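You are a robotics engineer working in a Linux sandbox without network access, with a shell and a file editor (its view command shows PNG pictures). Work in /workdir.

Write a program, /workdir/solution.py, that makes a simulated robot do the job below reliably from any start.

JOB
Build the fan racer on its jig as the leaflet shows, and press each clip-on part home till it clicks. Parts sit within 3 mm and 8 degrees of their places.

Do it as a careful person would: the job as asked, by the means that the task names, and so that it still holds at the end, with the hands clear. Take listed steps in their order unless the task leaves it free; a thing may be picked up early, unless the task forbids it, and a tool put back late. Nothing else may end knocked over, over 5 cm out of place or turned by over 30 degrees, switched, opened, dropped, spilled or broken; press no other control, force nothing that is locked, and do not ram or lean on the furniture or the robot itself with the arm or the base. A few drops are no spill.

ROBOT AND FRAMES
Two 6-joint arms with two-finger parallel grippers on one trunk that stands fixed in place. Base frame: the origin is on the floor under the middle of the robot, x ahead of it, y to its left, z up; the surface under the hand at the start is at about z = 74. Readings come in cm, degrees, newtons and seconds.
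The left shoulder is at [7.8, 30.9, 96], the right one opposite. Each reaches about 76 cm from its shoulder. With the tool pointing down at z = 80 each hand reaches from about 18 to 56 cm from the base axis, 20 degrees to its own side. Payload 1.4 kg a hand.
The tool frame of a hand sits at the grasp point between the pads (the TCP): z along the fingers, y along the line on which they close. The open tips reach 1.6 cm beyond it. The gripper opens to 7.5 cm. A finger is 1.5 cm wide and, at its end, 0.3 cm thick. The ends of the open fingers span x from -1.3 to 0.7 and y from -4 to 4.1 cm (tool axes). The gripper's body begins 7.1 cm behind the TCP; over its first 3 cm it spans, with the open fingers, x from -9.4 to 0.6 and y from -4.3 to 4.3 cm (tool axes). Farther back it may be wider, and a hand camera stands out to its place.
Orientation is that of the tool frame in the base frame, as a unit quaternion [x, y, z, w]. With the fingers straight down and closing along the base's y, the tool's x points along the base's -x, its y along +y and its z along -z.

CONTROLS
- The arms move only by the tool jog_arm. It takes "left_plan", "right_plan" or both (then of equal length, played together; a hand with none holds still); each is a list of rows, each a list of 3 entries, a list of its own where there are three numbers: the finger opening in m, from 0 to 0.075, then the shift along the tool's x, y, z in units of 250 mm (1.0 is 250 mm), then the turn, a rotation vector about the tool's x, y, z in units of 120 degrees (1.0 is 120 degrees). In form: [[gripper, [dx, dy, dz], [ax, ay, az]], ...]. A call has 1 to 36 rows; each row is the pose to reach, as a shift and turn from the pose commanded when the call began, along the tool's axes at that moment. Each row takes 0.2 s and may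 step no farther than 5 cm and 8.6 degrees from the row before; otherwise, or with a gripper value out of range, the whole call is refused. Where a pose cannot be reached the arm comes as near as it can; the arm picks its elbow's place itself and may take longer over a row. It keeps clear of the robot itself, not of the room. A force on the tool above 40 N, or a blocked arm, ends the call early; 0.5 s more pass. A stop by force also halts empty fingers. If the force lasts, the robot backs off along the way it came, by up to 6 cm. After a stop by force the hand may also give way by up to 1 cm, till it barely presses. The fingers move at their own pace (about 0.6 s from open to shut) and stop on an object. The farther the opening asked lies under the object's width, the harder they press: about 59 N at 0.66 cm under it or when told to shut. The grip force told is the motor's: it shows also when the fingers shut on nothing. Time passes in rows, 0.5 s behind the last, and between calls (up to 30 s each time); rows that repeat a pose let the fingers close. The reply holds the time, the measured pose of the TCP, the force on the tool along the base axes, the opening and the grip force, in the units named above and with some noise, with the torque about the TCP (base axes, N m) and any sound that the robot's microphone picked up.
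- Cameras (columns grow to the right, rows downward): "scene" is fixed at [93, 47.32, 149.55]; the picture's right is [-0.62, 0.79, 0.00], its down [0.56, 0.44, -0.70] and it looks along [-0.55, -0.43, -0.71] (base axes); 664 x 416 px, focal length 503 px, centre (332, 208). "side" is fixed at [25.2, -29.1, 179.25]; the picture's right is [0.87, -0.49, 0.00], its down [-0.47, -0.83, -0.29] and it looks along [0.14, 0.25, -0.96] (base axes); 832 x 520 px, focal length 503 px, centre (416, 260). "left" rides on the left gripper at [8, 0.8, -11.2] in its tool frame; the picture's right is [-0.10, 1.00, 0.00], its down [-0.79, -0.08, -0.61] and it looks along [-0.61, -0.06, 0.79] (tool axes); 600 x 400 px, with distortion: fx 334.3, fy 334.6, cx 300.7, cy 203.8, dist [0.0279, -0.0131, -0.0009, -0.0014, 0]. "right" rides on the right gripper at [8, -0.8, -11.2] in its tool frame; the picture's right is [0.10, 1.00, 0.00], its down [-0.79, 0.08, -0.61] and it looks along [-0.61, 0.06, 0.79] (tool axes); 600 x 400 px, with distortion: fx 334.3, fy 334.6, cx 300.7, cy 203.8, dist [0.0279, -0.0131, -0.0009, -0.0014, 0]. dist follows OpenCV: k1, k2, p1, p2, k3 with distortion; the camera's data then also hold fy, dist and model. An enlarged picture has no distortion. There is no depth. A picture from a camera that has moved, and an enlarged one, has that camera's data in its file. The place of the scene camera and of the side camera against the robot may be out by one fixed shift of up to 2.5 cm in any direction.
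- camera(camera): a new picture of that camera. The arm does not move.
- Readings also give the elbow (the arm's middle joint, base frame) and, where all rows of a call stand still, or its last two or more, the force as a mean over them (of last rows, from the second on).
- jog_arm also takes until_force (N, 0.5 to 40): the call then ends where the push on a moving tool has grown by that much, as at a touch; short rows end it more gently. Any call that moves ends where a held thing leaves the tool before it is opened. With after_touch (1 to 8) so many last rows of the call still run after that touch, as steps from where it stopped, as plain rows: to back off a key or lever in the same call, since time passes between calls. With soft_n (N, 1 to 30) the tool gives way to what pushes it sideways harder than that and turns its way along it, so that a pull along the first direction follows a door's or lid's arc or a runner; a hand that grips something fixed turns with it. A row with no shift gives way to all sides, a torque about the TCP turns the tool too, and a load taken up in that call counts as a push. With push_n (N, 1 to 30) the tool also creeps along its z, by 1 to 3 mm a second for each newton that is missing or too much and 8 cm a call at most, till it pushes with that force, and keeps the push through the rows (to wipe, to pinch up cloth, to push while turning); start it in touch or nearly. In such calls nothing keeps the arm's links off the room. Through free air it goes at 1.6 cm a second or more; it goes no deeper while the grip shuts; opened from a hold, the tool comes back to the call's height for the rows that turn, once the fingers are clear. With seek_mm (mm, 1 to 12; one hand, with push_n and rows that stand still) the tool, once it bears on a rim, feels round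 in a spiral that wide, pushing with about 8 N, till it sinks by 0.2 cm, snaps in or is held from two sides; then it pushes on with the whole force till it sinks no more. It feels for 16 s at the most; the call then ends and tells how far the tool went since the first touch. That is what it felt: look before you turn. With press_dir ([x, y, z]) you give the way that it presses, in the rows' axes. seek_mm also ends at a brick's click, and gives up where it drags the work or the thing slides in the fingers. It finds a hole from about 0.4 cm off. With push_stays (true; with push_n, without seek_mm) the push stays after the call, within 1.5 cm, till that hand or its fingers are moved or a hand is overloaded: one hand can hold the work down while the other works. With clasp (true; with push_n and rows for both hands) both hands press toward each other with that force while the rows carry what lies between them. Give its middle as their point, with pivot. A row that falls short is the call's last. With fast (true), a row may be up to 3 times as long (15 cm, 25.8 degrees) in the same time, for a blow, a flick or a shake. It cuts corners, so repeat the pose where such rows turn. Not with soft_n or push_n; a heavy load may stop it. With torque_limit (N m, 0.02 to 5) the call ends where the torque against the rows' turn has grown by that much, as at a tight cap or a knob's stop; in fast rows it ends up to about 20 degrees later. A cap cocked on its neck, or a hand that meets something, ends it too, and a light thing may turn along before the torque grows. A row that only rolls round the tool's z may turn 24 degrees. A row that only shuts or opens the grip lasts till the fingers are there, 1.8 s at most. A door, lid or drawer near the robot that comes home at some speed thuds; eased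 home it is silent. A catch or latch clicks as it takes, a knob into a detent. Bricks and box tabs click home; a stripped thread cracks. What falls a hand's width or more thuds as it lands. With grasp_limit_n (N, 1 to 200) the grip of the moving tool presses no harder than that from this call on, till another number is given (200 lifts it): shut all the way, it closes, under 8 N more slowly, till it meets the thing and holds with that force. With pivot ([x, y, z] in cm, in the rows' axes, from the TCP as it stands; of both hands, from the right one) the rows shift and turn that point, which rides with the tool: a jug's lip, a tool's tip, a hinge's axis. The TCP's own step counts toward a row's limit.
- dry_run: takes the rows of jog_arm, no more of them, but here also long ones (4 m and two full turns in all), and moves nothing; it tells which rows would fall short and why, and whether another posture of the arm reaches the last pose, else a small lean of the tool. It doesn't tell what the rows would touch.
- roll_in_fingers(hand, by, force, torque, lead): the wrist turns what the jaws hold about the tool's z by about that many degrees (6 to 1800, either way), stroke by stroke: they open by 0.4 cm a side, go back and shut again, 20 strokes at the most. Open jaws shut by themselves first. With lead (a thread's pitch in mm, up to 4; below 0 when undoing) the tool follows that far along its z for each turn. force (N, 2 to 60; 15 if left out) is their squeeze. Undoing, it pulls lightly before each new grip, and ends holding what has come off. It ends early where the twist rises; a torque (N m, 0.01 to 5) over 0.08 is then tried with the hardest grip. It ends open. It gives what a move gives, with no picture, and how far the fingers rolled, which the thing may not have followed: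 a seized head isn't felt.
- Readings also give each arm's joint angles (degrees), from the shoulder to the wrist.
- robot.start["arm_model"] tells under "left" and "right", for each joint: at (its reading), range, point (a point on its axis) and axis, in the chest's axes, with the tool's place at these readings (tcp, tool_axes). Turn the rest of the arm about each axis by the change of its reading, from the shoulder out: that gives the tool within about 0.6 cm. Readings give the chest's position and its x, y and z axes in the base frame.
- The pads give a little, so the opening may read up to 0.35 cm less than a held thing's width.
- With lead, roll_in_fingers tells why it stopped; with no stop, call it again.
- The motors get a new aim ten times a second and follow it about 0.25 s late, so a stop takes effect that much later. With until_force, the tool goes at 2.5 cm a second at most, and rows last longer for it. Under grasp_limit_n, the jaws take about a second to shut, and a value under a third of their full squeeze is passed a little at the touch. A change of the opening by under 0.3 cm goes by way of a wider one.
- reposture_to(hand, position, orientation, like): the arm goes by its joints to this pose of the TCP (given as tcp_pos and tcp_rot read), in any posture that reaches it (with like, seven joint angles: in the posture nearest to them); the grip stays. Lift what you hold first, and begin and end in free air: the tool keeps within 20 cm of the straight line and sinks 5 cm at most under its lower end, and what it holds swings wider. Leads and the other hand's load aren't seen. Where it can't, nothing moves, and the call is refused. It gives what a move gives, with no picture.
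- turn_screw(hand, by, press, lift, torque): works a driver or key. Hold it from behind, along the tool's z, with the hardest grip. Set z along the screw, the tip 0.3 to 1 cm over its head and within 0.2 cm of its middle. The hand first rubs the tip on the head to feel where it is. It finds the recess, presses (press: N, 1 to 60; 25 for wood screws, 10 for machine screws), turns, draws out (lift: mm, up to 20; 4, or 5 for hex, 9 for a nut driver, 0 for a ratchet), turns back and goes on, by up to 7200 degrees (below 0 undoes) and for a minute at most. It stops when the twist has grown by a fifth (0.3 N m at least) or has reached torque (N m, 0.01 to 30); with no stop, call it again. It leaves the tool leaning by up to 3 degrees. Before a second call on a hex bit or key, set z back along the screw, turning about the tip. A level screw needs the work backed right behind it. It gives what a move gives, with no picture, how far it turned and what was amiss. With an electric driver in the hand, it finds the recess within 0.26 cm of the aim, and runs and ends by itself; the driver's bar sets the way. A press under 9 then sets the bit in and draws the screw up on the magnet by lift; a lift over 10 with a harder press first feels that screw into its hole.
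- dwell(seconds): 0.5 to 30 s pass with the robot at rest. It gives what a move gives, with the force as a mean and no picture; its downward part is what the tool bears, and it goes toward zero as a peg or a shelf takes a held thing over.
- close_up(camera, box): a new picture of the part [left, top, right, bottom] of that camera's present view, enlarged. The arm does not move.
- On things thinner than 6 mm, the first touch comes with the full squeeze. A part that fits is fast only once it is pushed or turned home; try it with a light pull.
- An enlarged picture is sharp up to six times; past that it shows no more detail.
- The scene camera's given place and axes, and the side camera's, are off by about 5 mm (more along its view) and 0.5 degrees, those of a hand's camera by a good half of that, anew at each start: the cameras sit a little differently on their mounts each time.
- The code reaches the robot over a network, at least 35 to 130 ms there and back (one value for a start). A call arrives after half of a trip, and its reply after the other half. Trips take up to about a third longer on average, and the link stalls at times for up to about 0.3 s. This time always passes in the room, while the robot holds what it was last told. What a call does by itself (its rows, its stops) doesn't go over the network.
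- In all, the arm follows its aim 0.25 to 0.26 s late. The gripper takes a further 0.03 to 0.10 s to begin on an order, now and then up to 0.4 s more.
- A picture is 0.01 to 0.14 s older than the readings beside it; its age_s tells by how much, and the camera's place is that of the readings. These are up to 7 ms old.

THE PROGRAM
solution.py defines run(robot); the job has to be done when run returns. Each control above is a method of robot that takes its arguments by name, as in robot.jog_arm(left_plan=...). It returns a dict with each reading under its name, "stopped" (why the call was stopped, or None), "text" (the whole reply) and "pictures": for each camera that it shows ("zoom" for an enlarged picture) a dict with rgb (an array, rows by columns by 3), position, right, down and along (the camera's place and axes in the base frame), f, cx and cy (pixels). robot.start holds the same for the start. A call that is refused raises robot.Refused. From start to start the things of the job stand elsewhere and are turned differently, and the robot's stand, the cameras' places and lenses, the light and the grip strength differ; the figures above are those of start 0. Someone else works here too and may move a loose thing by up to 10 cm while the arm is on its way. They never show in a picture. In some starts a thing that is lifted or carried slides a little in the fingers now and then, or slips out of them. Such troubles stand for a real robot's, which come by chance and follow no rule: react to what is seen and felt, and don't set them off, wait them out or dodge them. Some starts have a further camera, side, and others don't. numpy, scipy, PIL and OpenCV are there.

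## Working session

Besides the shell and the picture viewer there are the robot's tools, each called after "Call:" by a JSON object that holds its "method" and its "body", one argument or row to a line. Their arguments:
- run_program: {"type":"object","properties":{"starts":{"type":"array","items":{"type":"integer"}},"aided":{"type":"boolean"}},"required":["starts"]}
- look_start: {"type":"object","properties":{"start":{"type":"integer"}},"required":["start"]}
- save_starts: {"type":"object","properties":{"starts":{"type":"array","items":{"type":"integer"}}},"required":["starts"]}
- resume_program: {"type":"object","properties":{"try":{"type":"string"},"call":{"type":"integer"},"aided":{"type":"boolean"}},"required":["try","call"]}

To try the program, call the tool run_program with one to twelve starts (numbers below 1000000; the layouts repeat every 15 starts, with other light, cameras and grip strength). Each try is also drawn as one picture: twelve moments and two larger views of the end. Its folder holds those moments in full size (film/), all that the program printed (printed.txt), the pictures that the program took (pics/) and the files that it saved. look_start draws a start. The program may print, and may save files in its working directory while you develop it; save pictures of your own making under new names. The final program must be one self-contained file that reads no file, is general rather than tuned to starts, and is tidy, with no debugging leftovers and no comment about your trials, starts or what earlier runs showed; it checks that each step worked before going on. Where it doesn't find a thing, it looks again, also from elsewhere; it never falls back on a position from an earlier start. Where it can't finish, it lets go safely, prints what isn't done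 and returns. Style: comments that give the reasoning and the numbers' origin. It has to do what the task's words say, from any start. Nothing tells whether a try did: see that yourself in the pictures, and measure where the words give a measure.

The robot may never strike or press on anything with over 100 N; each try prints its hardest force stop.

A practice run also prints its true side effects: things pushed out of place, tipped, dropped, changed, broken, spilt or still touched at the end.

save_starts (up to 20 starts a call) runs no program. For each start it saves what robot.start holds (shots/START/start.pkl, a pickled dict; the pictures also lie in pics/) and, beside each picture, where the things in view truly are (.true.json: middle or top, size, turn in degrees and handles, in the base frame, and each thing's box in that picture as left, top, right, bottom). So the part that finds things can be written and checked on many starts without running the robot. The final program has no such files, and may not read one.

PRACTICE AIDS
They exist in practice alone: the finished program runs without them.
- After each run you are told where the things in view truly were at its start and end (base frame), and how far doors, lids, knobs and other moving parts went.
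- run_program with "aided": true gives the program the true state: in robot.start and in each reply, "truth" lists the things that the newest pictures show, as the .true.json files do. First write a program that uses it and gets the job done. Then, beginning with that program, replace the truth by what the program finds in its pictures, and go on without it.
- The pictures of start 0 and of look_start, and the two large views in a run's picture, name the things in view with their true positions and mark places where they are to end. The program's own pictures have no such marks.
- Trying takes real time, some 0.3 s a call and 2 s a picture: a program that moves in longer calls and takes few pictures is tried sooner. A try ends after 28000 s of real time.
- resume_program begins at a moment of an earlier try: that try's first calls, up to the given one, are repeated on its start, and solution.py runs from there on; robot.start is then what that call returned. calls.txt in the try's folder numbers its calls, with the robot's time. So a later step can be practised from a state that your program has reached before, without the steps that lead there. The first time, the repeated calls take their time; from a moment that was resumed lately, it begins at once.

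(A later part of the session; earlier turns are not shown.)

```bash
cd /workdir && for s in 0 4 12; do echo "=== $s"; awk '/^STEP 13/{p=1} p' runs/031_start$s/log.txt | cut -c1-330 | uniq | head -34; done
```

```text
=== 0
STEP 13 propeller t=446 cpu=37
MODE B onpost True
 inspect propeller 2 views sup 0.66 margin 0.13 at [  0.  -30.5   1.5] tilt 0 61
 take right cost 13.2 w 6.20/7.5 weak 2.0 tilt 12 [0.55 0.06 1] [0.60 0.05 0] g5.47/0 g5.47/0 off 0.04 TROUBLE the fingers didn't shut on the propeller as they should 63
MODE B onpost True
 inspect propeller 2 views sup 0.67 margin 0.13 at [  0.9 -30.8   1.5] tilt 0 65
 take right cost 13.2 w 6.20/7.5 weak 2.0 tilt 12 [0.55 0.07 0] [0.61 0.06 0] g6.08/12 g6.02/55 off 0.14 sup 0.60 in hand -0.3,-0.6,3.6° -0.05,-0.01,-0.06 68
 grasp 54 toolz in part [ 0.12 -0.17 -0.98]
 h0.72 open +0.74 jump -0.02,0.11,0.10 set down at [-10. -18.   0.] tilt 0 sup 0.63 -0.1,-0.1,0.1° -0.21,-0.05,0.02 70
MODE B onpost False
 inspect propeller 2 views sup 0.62 margin 0.14 at [ -9.7 -18.    0.5] tilt 0 72
 gauge 0.39 -1.2,0.5,0.1° 0.03,-0.18,0.01 76
 take right cost 18.6 w 6.20/7.5 weak 3.0 tilt 12 [0.61 0.02 0] [0.69 0.03 0] g6.08/12 g6.02/55 off 0.19 sup 0.69 in hand 0.0,0.3,1.1° 0.05,-0.12,0.05 79
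 grasp 54 toolz in part [ 0.12 -0.17 -0.98]
 <STOP stopped in row 20 (right hand): the held thing left the tool; the commanded pose is now th t=585.5> TROUBLE the arm was stopped: stopped in row 20 (right hand): the held thing left the tool; the commanded pose is now the measured one 79
MODE B onpost False
 inspect propeller 3 views sup 0.61 margin 0.14 at [-3.2 -9.   0.5] tilt 0 82
 gauge 0.42 -1.7,0.4,-0.0° 0.03,-0.17,0.01 86
 take right cost 18.8 w 6.20/7.5 weak 3.0 tilt 12 [0.01 0.06 0] TROUBLE the propeller doesn't lie as it did 87
MODE B onpost False
 inspect propeller 3 views sup 0.52 margin 0.14 at [-6.  -2.4  0.5] tilt 0 90
 gauge 0.41 -1.8,0.4,-0.1° 0.02,-0.17,0.01 94
 take right cost 22.9 w 6.20/7.3 weak 5.0 tilt 12 [0.66 0.02 0] [0.70 0.03 0] g6.11/9 g6.02/57 off 0.16 sup 0.68 in hand -0.0,0.4,0.4° 0.03,-0.06,0.05 97
 grasp 54 toolz in part [ 0.12 -0.17 -0.98]
   (astray 3.52) [  1.  44. 112. -32.  81. -88.] [-0.1  3.2  0.8  2.  -2.5 -0.1]
 h0.42 touch clamp left 2.1 at [-0.1 -0.   3. ] z [ 0.6  0.2 -0.8] -0.19,-0.07,-0.06 -0.23,-0.11,-0.24 -0.28,-0.07,-0.31 holds [ 1.9 -0.2  8.4] 100
  in [0. 0.] h0.40 h0.40 (0.05,0.06) F0:0.08,-0.07,0.17 <snap jog_arm t=752.2> F3:0.01,-0.02,0.11 carxy [-0.19  4.34] HOME 102
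 open +0.39 jump -0.09,-0.23,0.00 helper -0.27,-0.08,-0.34 [ 0.8 -1.1  8.6] end 0.54 accept 0.02 2.0 -0.1,0.7,1.8° -0.01,0.02,0.01 103
 TRUE | moto 7.52,-0.22,4.40 t90 y179.0 | pylo 7.12,-0.02,2.00 t0 y-90.0 | clam 7.12,-0.02,4.70 t0 y91.0 | prop 10.12,-0.02,3.90 t90 y-180.0
END cpu 54.960836508
=== 4
STEP 13 propeller t=362 cpu=34
MODE B onpost True
 inspect propeller 2 views sup 0.68 margin 0.15 at [  0.8 -30.8   1.5] tilt 0 58
 aside guard
 inspect guard 2 views sup 0.66 margin 0.24 at [ -0.5 -22.    4.2] tilt 0 60
 take right cost 11.2 w 1.18/3.5 weak 1.3 tilt 6 [0.69 0.02 0] [0.70 0.04 0] g1.15/22 g1.12/51 off 0.10 sup 0.72 in hand -2.1,-0.0,-0.4° -0.00,0.21,-0.13 63
 h0.90 open +1.21 jump 0.05,0.00,0.21 set down at [ -7. -12.   0.] tilt 0 sup 0.73 0.0,-0.1,0.1° -0.13,0.11,-0.00 65
MODE B onpost True
 askew [36, 53, 59, 60, 58, 55, 55, 62, 65, 65, 82, 63, 62]
 take right cost 47.6 w 5.50/7.5 weak 22.0 tilt 36 [0.64 0.01 0] [0.61 0.02 0] g5.47/13 g5.4/49 off 0.09 sup 0.54 in hand 0.0,-0.2,-0.1° -0.02,0.15,0.02 68
 grasp 10 toolz in part [-0.06  0.58 -0.81]
 h0.71 open +1.05 jump 0.05,0.07,0.06 set down at [-11.  15.   1.] tilt 0 sup 0.70 -0.3,0.7,-0.0° -0.10,-0.03,-0.78 70
MODE B onpost False
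 inspect propeller 2 views sup 0.65 margin 1.00 at [-11.5  15.2   0.5] tilt 0 72
 askew [62, 78, 99, 77, 99, 73, 82, 66, 99, 83, 99, 89, 89]
 take left cost 74.0 w 6.20/7.5 weak 3.0 tilt 0 [0.74 0.02 0] [0.75 0.02 0] g6.12/7 g6.05/47 off 0.11 sup 0.70 in hand 0.0,-0.1,-0.4° 0.08,-0.14,0.04 75
 grasp 58 toolz in part [ 0.  0. -1.]
 h0.74 open +0.73 jump 0.08,-0.19,-0.05 set down at [-8. 30.  0.] tilt 0 sup 0.73 -0.0,-0.1,-0.0° -0.25,0.24,-0.01 77
MODE B onpost False
 askew [62, 78, 99, 77, 99, 82, 82, 69, 99, 83, 99, 89, 89]
 take left cost 74.0 w 6.20/7.5 weak 3.0 tilt 0 [0.72 0.01 0] [0.73 0.08 0] g6.08/11 g6.05/48 off 0.15 sup 0.67 in hand -0.3,0.0,1.2° 0.07,-0.13,0.03 80
 grasp 58 toolz in part [ 0.  0. -1.]
 h0.73 open +0.73 jump 0.06,-0.26,-0.06 set down at [-8. 30.  0.] tilt 0 sup 0.73 0.0,-0.1,-0.1° -0.29,0.17,-0.02 82
MODE B onpost False
 askew [62, 78, 99, 77, 99, 82, 82, 69, 99, 83, 99, 89, 89]
 take left cost 74.0 w 6.20/7.5 weak 3.0 tilt 0 [0.73 0.02 0] [0.73 0.09 0] g6.08/14 g6.01/48 off 0.18 sup 0.67 in hand 0.2,-0.6,2.4° 0.04,-0.12,0.04 85
 grasp 58 toolz in part [ 0.  0. -1.]
 h0.72 open +0.75 jump -0.06,-0.30,-0.01 set down at [-8. 30.  0.] tilt 0 sup 0.70 -0.2,0.1,0.2° -0.33,0.09,-0.02 87
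MODE B onpost False
 askew [62, 78, 99, 77, 99, 82, 82, 90, 99, 83, 99, 89, 89]
 take left cost 74.0 w 6.20/7.5 weak 3.0 tilt 0 [0.69 0.00 0] [0.70 0.01 0] g6.08/18 g6.05/48 off 0.08 sup 0.67 in hand -0.4,0.1,-0.1° -0.01,-0.01,-0.03 90
 grasp 58 toolz in part [ 0.  0. -1.]
 h0.74 open +0.73 jump 0.03,-0.10,0.04 set down at [-8. 30.  0.] tilt 0 sup 0.74 0.0,-0.1,-0.5° -0.22,0.21,-0.01 92
MODE B onpost False
=== 12
STEP 13 propeller t=529 cpu=41
MODE C onpost True
 inspect propeller 2 views sup 0.64 margin 1.00 at [  0.  -30.5   1.5] tilt 0 73
 take right cost 12.1 w 6.20/7.5 weak 2.0 tilt 12 [0.55 0.02 0] [0.62 0.01 0] g6.09/22 g6.03/54 off 0.14 sup 0.60 in hand -0.1,-0.2,-0.2° -0.03,0.01,0.10 76
 grasp 54 toolz in part [ 0.12 -0.17 -0.98]
 h0.71 open +0.72 jump -0.04,-0.04,0.10 set down at [ -9. -20.   1.] tilt 0 sup 0.70 -0.4,-0.3,-0.2° -0.26,-0.25,-0.75 78
MODE C onpost False
 inspect propeller 2 views sup 0.62 margin 0.14 at [ -9.5 -20.7   0.5] tilt 0 80
 aside guard
 inspect guard 2 views sup 0.58 margin 0.23 at [ -0.5 -22.    4.2] tilt 0 82
 take right cost 11.5 w 1.18/3.5 weak 1.4 tilt 6 [0.63 0.07 0] [0.68 0.07 0] g1.14/22 g1.11/58 off 0.09 sup 0.57 in hand -0.1,0.8,1.3° 0.02,0.05,0.03 85
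 h0.45 open +1.21 jump 0.03,0.02,0.19 set down at [-7. -4.  0.] tilt 0 sup 0.64 0.2,-0.0,0.1° -0.12,-0.13,-0.00 87
MODE C onpost False
 aside battery
 inspect battery 2 views sup 0.38 margin 0.28 at [-16.6 -19.3   0.6] tilt 22 89
 take right cost 13.7 w 2.64/4.9 weak 1.5 tilt 17 [0.64 0.10 0] [0.72 0.09 1] g2.58/12 g2.52/55 off 0.13 sup 0.71 in hand 1.2,0.4,-0.3° -0.24,-0.01,0.04 92
 h0.77 open +1.21 jump 0.11,-0.21,0.01 set down at [-11.  13.   0.] tilt 0 sup 0.79 0.0,0.0,0.2° 0.01,0.09,-0.02 94
MODE C onpost False
 gauge 0.38 -0.9,0.4,-0.4° -0.01,-0.14,0.03 98
 take right cost 22.6 w 5.50/7.5 weak 6.0 tilt 42 [0.71 0.01 0] [0.66 0.01 0] <regain> TROUBLE the fingers don't get to the propeller 100
MODE C onpost False
 inspect propeller 2 views sup 0.60 margin 0.13 at [ -8.8 -20.2   0.5] tilt 0 102
 gauge 0.44 -1.6,0.6,-0.3° -0.01,-0.13,0.02 106
 take right cost 26.6 w 5.50/7.5 weak 8.0 tilt 42 [0.72 0.01 0] [0.67 0.01 0] TROUBLE the fingers don't get to the propeller 108
MODE C onpost False
 inspect propeller 2 views sup 0.61 margin 0.12 at [ -8.8 -20.2   0.5] tilt 0 110
 gauge 0.40 -1.1,0.3,-0.3° -0.01,-0.14,0.03 114
 take right cost 30.6 w 5.50/7.5 weak 10.0 tilt 42 [0.71 0.01 0] [0.67 0.01 0] <regain> TROUBLE the fingers don't get to the propeller 116
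MODE C onpost False
 inspect propeller 2 views sup 0.62 margin 0.12 at [ -9.6 -19.8   0.5] tilt 0 118
 gauge 0.38 -0.8,0.2,-0.2° -0.01,-0.14,0.03 122
 take right cost 34.6 w 5.50/7.5 weak 12.0 tilt 42 [0.71 0.02 0] [0.67 0.01 0] <regain> TROUBLE the fingers don't get to the propeller 124
MODE C onpost False
 inspect propeller 2 views sup 0.61 margin 0.11 at [ -8.8 -20.2   0.5] tilt 0 126
```

```bash
cd /workdir && sed -n '/^class Verdict/,/^def identify/p' src/f_find.py; grep -H "inspect pylon" runs/0{27,29,30,31}*/log.txt | sed -E 's/runs.//; s/.log.txt: inspect pylon//' | awk '{print $1,$2,$5,$7,$(NF-1)}' | tr '\n' ';'
```

```text
class Verdict:
    """The pose of a part that some close views bear out best, the share of its edges that they show there
    (support), and by how much it beats the next best way that the part might lie (margin)."""

    def __init__(self, search, views, others):
        self.search, self.views, self.others = search, views, others
        tried = [self.fitted(T) for T in search.rivals()]
        for _ in range(3):      # the colours may leave a leaning part some ten degrees off, too far for the edges to pull it in
            best = self.ranked(tried)[0]
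            if best.support < 0.35:
                tried += [self.fitted(T) for T in search.turned(np.array([best.T] * 6), search.rng.normal(0, 0.15, (6, 3)))]
                about = shift(*search.shape.middle)
                tried.append(self.fitted(self.ranked(tried)[0].T @ about @ turn(EZ, 180) @ inv(about)))
        best, *rest = self.ranked(tried)
        self.T, self.support = search.kind.righted(best.T), best.support
        self.margin = min((best.score - other.score for other in rest if not search.kind.same(other.T, best.T)), default=1)

    def fitted(self, T):
        thing = Thing(self.search.shape, Node(T, 0.3, 8))
        support, _, weight = Fit(self.views, self.others + [thing], (0.35, 0.18, 0.08)).support(thing)
        merit, area = self.search.rate(thing.node.T[None])
        return SimpleNamespace(T=thing.node.T, support=support, weight=weight, merit=merit[0], area=area[0])

    def ranked(self, tried):
        """Edges that are found speak for a pose and missing ones against it (some 15 % are found by chance);
        its colours count too, and so does standing upright."""
        weight, area = (max(np.mean([getattr(t, name) for t in tried]), 1e-6) for name in ("weight", "area"))
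        for t in tried:
            upright = self.search.kind.righted(t.T)[2, 2] > 0.7
            t.score = (t.support - 0.15) * t.weight / weight + 0.5 * t.merit / area + 0.08 * upright
        return sorted(tried, key=lambda t: -t.score)


def identify(clues, places, kinds, ground, rng, shunned=()):
029_start30 2 0.56 0.12 0;029_start33 3 0.56 0.04 0;029_start38 2 0.53 0.10 0;029_start38 4 0.03 0.01 91;029_start39 2 0.60 0.07 0;029_start40 2 0.57 0.10 0;029_start41 2 0.59 0.09 0;029_start42 2 0.59 0.07 0;029_start43 6 0.33 0.01 74;029_start43 4 0.52 0.06 74;029_start44 2 0.52 0.07 23;030_start46 2 0.53 0.08 20;030_start47 2 0.53 0.07 0;030_start48 2 0.60 0.08 0;030_start49 2 0.59 0.11 0;030_start50 2 0.65 0.11 0;030_start51 2 0.54 0.09 0;030_start53 2 0.58 0.10 0;030_start54 2 0.62 0.07 0;030_start55 2 0.60 0.10 0;030_start56 3 0.53 0.05 0;030_start58 6 0.37 0.00 74;030_start58 5 0.45 0.04 74;031_start0 2 0.59 0.12 0;031_start1 2 0.48 0.31 20;031_start10 2 0.51 0.09 0;031_start11 2 0.62 0.12 0;031_start12 2 0.62 0.09 0;031_start12 2 28  None;031_start12 2 0.52 0.06 0;031_start14 2 0.48 0.14 23;031_start2 2 0.68 0.10 0;031_start2 2 33  None;031_start2 2 0.62 0.10 0;031_start4 2 0.62 0.11 0;
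```

```bash
cd /workdir && wc -l src/*.py && cat dev/mk.sh && cat src/f_find.py
```

```text
   228 src/a_geo.py
   187 src/b_models.py
    80 src/b_parts.py
   361 src/c_fit.py
   291 src/d_arm.py
   373 src/e_plan.py
   279 src/f_find.py
   412 src/g_bench.py
   335 src/h_job.py
   257 src/i_run.py
  2803 total
#!/bin/sh
cd /workdir; cat src/*.py "$@" > solution.py; python3 -m py_compile solution.py

# ---------------------------------------------------------------------------------------------
# Finding the mat, the leaflet and the parts by their colours and outlines.
# ---------------------------------------------------------------------------------------------
def level_grid(xs, ys, z):
    return np.stack(np.meshgrid(xs, ys, [z], indexing="ij"), -1)[:, :, 0]


def find_mat(picture):
    """Roughly where a fixed camera sees the mat: where a rectangle of its size covers most green and least wood."""
    view, places, found = View(picture, Node(camera_pose(picture))), level_grid(np.arange(10, 100, 0.5), np.arange(-75, 75, 0.5), MAT_Z), []
    for cast_ in ((0, 0, 0), (0.1, -0.1, 0), (-0.07, 0.08, 0)):       # plain, warm and cold light
        odds = paint_odds(view.rgb, cast_)
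        seen = cv2.remap(odds[..., MAT] - odds[..., WOOD], view.pixels(places).astype(np.float32), None, cv2.INTER_LINEAR)
        merit = cv2.blur(seen, tuple(int(4 * half) for half in MAT_HALF[::-1]), borderType=cv2.BORDER_CONSTANT)
        found.append((merit.max(), shift(*places.reshape(-1, 3)[merit.argmax()])))
    return max(found, key=lambda pair: pair[0])


class Clues:
    """What each spot of a view says for (up to 1) or against (down to -1) a part of each paint being there,
    rather than the mat, the table or the chassis. Hidden spots and those of known parts say nothing."""
    CELL = 2

    def __init__(self, view, fixed, known=()):
        self.view, grid = view, view.grid(self.CELL)
        self.rays = view.rays(grid.reshape(-1, 2))
        behind = cast(view.eye.T[:3, 3], self.rays, view.solids(fixed))[2].reshape(grid.shape[:2])
        like = paint_likes(view.colours(grid), view.tint)
        like[..., ROOM] = (like[..., [ROOM, STEEL, WHITE, BLACK]] * (1, 0.6, 1, 0.25)).max(-1)     # the floor is grey, the robot black
        behind[behind < 0] = ROOM
        ground = np.zeros(behind.shape, np.float32)
        for paint in np.unique(behind):     # the model's edges may be a spot off
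            ground = np.maximum(ground, like[..., paint] * cv2.dilate((behind == paint).astype(np.uint8), np.ones((3, 3))))
        other = 0.2 * like.max(-1)
        says = (like - (ground + 0.4 * other)[..., None]) / (like + (ground + other)[..., None])
        says[..., CHROME] = 0       # it mirrors the mat
        self.says, self.open = np.moveaxis(says, -1, 0)[:HIDDEN].astype(np.float16), np.ones(behind.shape, bool)
        border = np.pad(np.zeros(np.subtract(behind.shape, 2), bool), 1, constant_values=True)
        self.hush(border | (behind == HIDDEN))
        for thing in known:
            self.cover(thing)

    def hush(self, spots):
        spots = cv2.dilate(spots.astype(np.uint8), np.ones((3, 3))) > 0
        self.says[:, spots], self.open[spots] = 0, False

    def cover(self, thing):
        self.hush((cast(self.view.eye.T[:3, 3], self.rays, [(thing.shape, thing.node.T)])[1] == 0).reshape(self.open.shape))

    def spots(self, points):
        """The rows and columns of some points; the border takes all that lie outside."""
        at = np.clip(self.view.pixels(points) / self.CELL, 0, np.array(self.open.shape[::-1]) - 1).astype(int)
        return at[..., 1], at[..., 0]

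    def worth(self, point, radius):
        """How well it shows what lies round a point."""
        distance = norm(self.view.eye.T[:3, 3] - point)
        return self.open[self.spots(point + radius * ALL_ROUND * (1, 1, 0.5))].mean() ** 2 * min(self.view.f / distance / 14, 1)

    def judge(self, shape, point, blur):
        """A function that tells for some poses near a point how many square cm speak for the shape and how many it covers."""
        middles, paints, areas = shape.skin
        view, used, (height, width) = self.view, np.unique(paints), self.open.shape
        sigma = blur * view.f / norm(view.eye.T[:3, 3] - point) / self.CELL
        maps = np.array([cv2.GaussianBlur(self.says[p].astype(np.float32), (0, 0), sigma) for p in used])
        maps[:, [0, -1]] = maps[:, :, [0, -1]] = 0
        layer, maps = (np.searchsorted(used, paints) * height * width).astype(np.int32), maps.ravel()
        lens = np.array([[view.f, 0, view.centre[0]], [0, view.f, view.centre[1]], [0, 0, self.CELL]]) @ inv(view.eye.T)[:3]
        points = np.c_[middles, np.ones(len(middles))].T.astype(np.float32)

        def rate(poses):
            u, v, depth = ((lens @ poses).astype(np.float32).reshape(-1, 4) @ points).reshape(len(poses), 3, -1).swapaxes(0, 1)
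            spot = layer + np.clip(v / depth, 0, height - 1).astype(np.int32) * width + np.clip(u / depth, 0, width - 1).astype(np.int32)
            to_eye = unit(((view.eye.T[:3, 3] - poses[:, :3, 3])[:, None] @ poses[:, :3, :3])[:, 0] - shape.middle)
            near = np.exp(30 * (to_eye @ ALL_ROUND.T - 1)).astype(np.float32)
            shown = near / near.sum(1, keepdims=True) @ areas
            return (shown * maps[spot]).sum(1), shown.sum(1)
        return rate


def mean_say(clues, points, paint):
    """What the views that see them say on the whole about a paint at some points."""
    total, count = 0, 0.3
    for clue in clues:
        spots = clue.spots(points)
        weight = clue.open[spots] * np.minimum(35 / norm(points - clue.view.eye.T[:3, 3], axis=-1), 1) ** 2
        total, count = total + weight * clue.says[paint][spots], count + weight
    return total / count


def find_leaflet(clues, mat):
    """The leaflet's pose, from where its white lower margin ends on the table; None if that isn't seen."""
    xs, ys = np.arange(15, 36, 0.25), np.arange(-48, 48, 0.25)
    white = mean_say(clues, apply(mat, level_grid(xs, ys, TABLE_Z - MAT_Z)), WHITE).astype(np.float32)
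    found = []
    for yaw in np.arange(-16, 16.1, 0.5):
        x, y, _ = np.moveaxis(apply(turn(EZ, -yaw), level_grid(np.arange(-36, 37) / 4, np.arange(-100, 101) / 4, 0)), -1, 0)
        inside, around = (x > 0) & (x < 2) & (np.abs(y) < 21), (x > -1.5) & (x < 2) & (np.abs(y) < 24)
        merit = cv2.filter2D(white, -1, (inside / inside.sum() - (around ^ inside) / (around ^ inside).sum()).astype(np.float32),
                             borderType=cv2.BORDER_CONSTANT)
        row, column = np.unravel_index(merit.argmax(), merit.shape)
        found.append((merit.max(), mat @ shift(xs[row], ys[column], TABLE_Z - MAT_Z) @ turn(EZ, yaw)))
    merit, T = max(found, key=lambda pair: pair[0])
    return T if merit > 0.6 else None


def patches(clues, places, paint):
    """The patches of a paint among a grid of places, largest first, each as its points."""
    heat = cv2.blur(mean_say(clues, places, paint).astype(np.float32), (2, 2))
    count, labels = cv2.connectedComponents(cv2.dilate((heat > 0.12).astype(np.uint8), np.ones((3, 3))))
    found = [places[(labels == k) & (heat > 0.12)] for k in range(1, count)]
    return sorted(found, key=len, reverse=True)[:8]


def best_clues(clues, point, radius, count):
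    """The few views that show a place best, from directions that differ."""
    worths, chosen = np.array([clue.worth(point, radius) for clue in clues]), []
    directions = unit([clue.view.eye.T[:3, 3] - point for clue in clues])
    least = 0.2 * worths.max()
    while len(chosen) < count and worths.max() > least:
        best = worths.argmax()
        chosen.append(clues[best])
        worths *= 1 - 0.5 * np.exp(12 * (directions @ directions[best] - 1))
        worths[best] = 0
    return chosen


def is_gone(clues, thing):
    """Whether two views that have a good sight of a thing's place show the bare ground there, and none shows the thing."""
    centre = apply(thing.node.T, thing.shape.middle)
    says = [np.divide(*clue.judge(thing.shape, centre, 0.25)(thing.node.T[None]))[0]
            for clue in clues if clue.worth(centre, thing.shape.radius) > 0.35]
    return len(says) > 1 and max(says) < -0.3


CUBE = np.array([pose(R) for R in Rotation.create_group("O").as_matrix()])
FAINT = -0.12       # the least share that is worth a closer look: the ground blurs into a thin part


class Search:
    """Tries a shape in many poses on a patch, and breeds those that the clues speak for."""

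    def __init__(self, kind, clues, patch, ground, rng):
        self.kind, self.ground, self.rng = KINDS[kind], ground, rng
        self.shape = shape = SHAPES[kind]
        self.point, count = patch.mean(0), 900
        self.clues = best_clues(clues, self.point, min(shape.radius, 3), 4)
        self.merit, self.share, self.poses = -np.inf, -1, []
        if not self.clues:
            return
        # Most parts stand upright or lean a little; some lie on another side.
        poses = np.where(rng.random((count, 1, 1)) < 0.6, np.eye(4), rng.choice(CUBE, count))
        poses = self.turned(poses, rng.normal(0, 0.35, (count, 3)) * (rng.random((count, 1)) < 0.4))
        poses = self.turned(poses, rng.uniform(-np.pi, np.pi, (count, 1)) * EZ)
        middles, paints, _ = shape.skin
        anchors = (rng.choice(middles[paints == self.kind.paint], count) - shape.middle) * rng.random((count, 1)) ** 0.5 + shape.middle
        poses[:, :3, 3] = rng.choice(patch, count) - (poses[:, :3, :3] @ anchors[..., None])[..., 0]
        poses = self.rested(poses)
        for blur, kept, step, rounds in ((0.4, 30, 1.0, 3), (0.25, 12, 0.45, 4), (0.15, 5, 0.2, 5)):
            self.judges = [clue.judge(shape, self.point, blur) for clue in self.clues]
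            poses = self.distinct(poses, self.rate(poses)[0], kept)
            for _ in range(rounds):
                poses = self.bred(poses, step)
        merits, areas = self.rate(poses)
        self.poses, self.merit, self.share = poses[np.argsort(-merits)], merits.max(), merits.max() / areas[merits.argmax()]

    def rate(self, poses):
        """The clues' mean verdict, less a little for lying askew and for floating or sinking, and all for being off the table."""
        merit, area = np.mean([judge(poses) for judge in self.judges], 0)
        askew = np.minimum(np.arccos(np.clip(np.abs(poses[:, 2, :3]).max(1), 0, 1)) / 0.15, 1) + (poses[:, 2, 2] < 0.7)
        off = self.ground.height(poses[:, :3, :3] @ self.shape.middle + poses[:, :3, 3]) < TABLE_Z - 1
        return merit - area * (0.015 * askew + 0.06 * np.minimum(np.abs(self.heights(poses)), 2) + off), area

    def heights(self, poses):
        points = np.vstack([self.shape.skin[0][::3], self.shape.hull[::len(self.shape.hull) // 50 + 1]])
        return self.ground.clearance(points @ poses[:, :3, :3].swapaxes(1, 2) + poses[:, None, :3, 3], 0)

    def rested(self, poses, which=1):
        poses[:, 2, 3] -= self.heights(poses) * which
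        return poses

    def turned(self, poses, vectors):
        """Each pose turned about the shape's middle."""
        new = poses.copy()
        new[:, :3, :3] = Rotation.from_rotvec(vectors).as_matrix() @ poses[:, :3, :3]
        new[:, :3, 3] += (poses[:, :3, :3] - new[:, :3, :3]) @ self.shape.middle
        return new

    def distinct(self, poses, merits, count):
        poses, kept = poses[np.argsort(-merits)], []
        while len(poses) and len(kept) < count:
            kept.append(poses[0])
            poses = poses[norm((poses - poses[0])[:, :3], axis=(1, 2)) > 0.6]
        return np.array(kept)

    def bred(self, poses, step, brood=14):
        young, rng = np.repeat(poses, brood, 0), self.rng
        size = step * rng.uniform(0.3, 1.3, (len(young), 1))
        size[::brood] = 0
        young = self.turned(young, rng.normal(0, 0.3, (len(young), 3)) * size * np.where(rng.random(size.shape) < 0.5, 1, EZ))
        young[:, :3, 3] += rng.normal(0, 0.5, (len(young), 3)) * size
        young = self.rested(young, (rng.random(len(young)) < 0.75) & (size[:, 0] > 0))
        return young[self.rate(young)[0].reshape(-1, brood).argmax(1) + brood * np.arange(len(poses))]

    def rivals(self):
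        """The best pose, and those others that the colours can hardly tell from it: it may be the other way round."""
        best, about = self.poses[0], shift(*self.shape.middle)
        turned = np.vstack([self.poses, self.rested(best @ about @ CUBE @ inv(about))])
        for step in (0.3, 0.2):
            turned = self.bred(turned, step, 8)
        merits, areas = self.rate(turned)
        kept = []
        for k in np.argsort(-merits):
            if merits[k] > merits.max() - 0.13 * areas[k] and not any(self.kind.same(turned[k], T) for T in kept):
                kept.append(turned[k])
        return [self.kind.righted(T) for T in kept[:8]]


class Verdict:
    """The pose of a part that some close views bear out best, the share of its edges that they show there
    (support), and by how much it beats the next best way that the part might lie (margin)."""

    def __init__(self, search, views, others):
        self.search, self.views, self.others = search, views, others
        tried = [self.fitted(T) for T in search.rivals()]
        for _ in range(3):      # the colours may leave a leaning part some ten degrees off, too far for the edges to pull it in
            best = self.ranked(tried)[0]
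            if best.support < 0.35:
                tried += [self.fitted(T) for T in search.turned(np.array([best.T] * 6), search.rng.normal(0, 0.15, (6, 3)))]
                about = shift(*search.shape.middle)
                tried.append(self.fitted(self.ranked(tried)[0].T @ about @ turn(EZ, 180) @ inv(about)))
        best, *rest = self.ranked(tried)
        self.T, self.support = search.kind.righted(best.T), best.support
        self.margin = min((best.score - other.score for other in rest if not search.kind.same(other.T, best.T)), default=1)

    def fitted(self, T):
        thing = Thing(self.search.shape, Node(T, 0.3, 8))
        support, _, weight = Fit(self.views, self.others + [thing], (0.35, 0.18, 0.08)).support(thing)
        merit, area = self.search.rate(thing.node.T[None])
        return SimpleNamespace(T=thing.node.T, support=support, weight=weight, merit=merit[0], area=area[0])

    def ranked(self, tried):
        """Edges that are found speak for a pose and missing ones against it (some 15 % are found by chance);
        its colours count too, and so does standing upright."""
        weight, area = (max(np.mean([getattr(t, name) for t in tried]), 1e-6) for name in ("weight", "area"))
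        for t in tried:
            upright = self.search.kind.righted(t.T)[2, 2] > 0.7
            t.score = (t.support - 0.15) * t.weight / weight + 0.5 * t.merit / area + 0.08 * upright
        return sorted(tried, key=lambda t: -t.score)


def identify(clues, places, kinds, ground, rng, shunned=()):
    """Finds as many as it can of some parts among a grid of places, as pairs of kind and pose. Parts of one
    colour vie for the patches: the pairing that explains most wins. Shunned are pairs of a kind and a point."""
    kinds, found, least = list(kinds), [], 0.1
    while kinds:
        seen = {paint: patches(clues, places, paint) for paint in {KINDS[kind].paint for kind in kinds}}
        searches = [(kind, Search(kind, clues, patch, ground, rng)) for kind in dict.fromkeys(kinds) for patch in seen[KINDS[kind].paint]]
        taken, waiting = [], set()
        for kind, search in sorted(searches, key=lambda pair: -pair[1].merit):
            if search.share < least or kind not in kinds or kind in waiting:
                continue
            shape, T = search.shape, search.kind.righted(search.poses[0])
            centre = apply(T, shape.middle)
            if any(kind == other and norm(centre - point) < 2.5 for other, point in shunned):
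                continue
            if any(norm(centre - point) < 0.7 * (shape.radius + radius) for point, radius in taken):
                waiting.add(kind)       # it is tried again without what has been explained
                continue
            taken.append((centre, shape.radius))
            found.append((kind, T))
            kinds.remove(kind)
            for clue in clues:
                clue.cover(Thing(shape, T))
        if not taken and least == FAINT:
            break
        least = least if taken else FAINT
    return found
```

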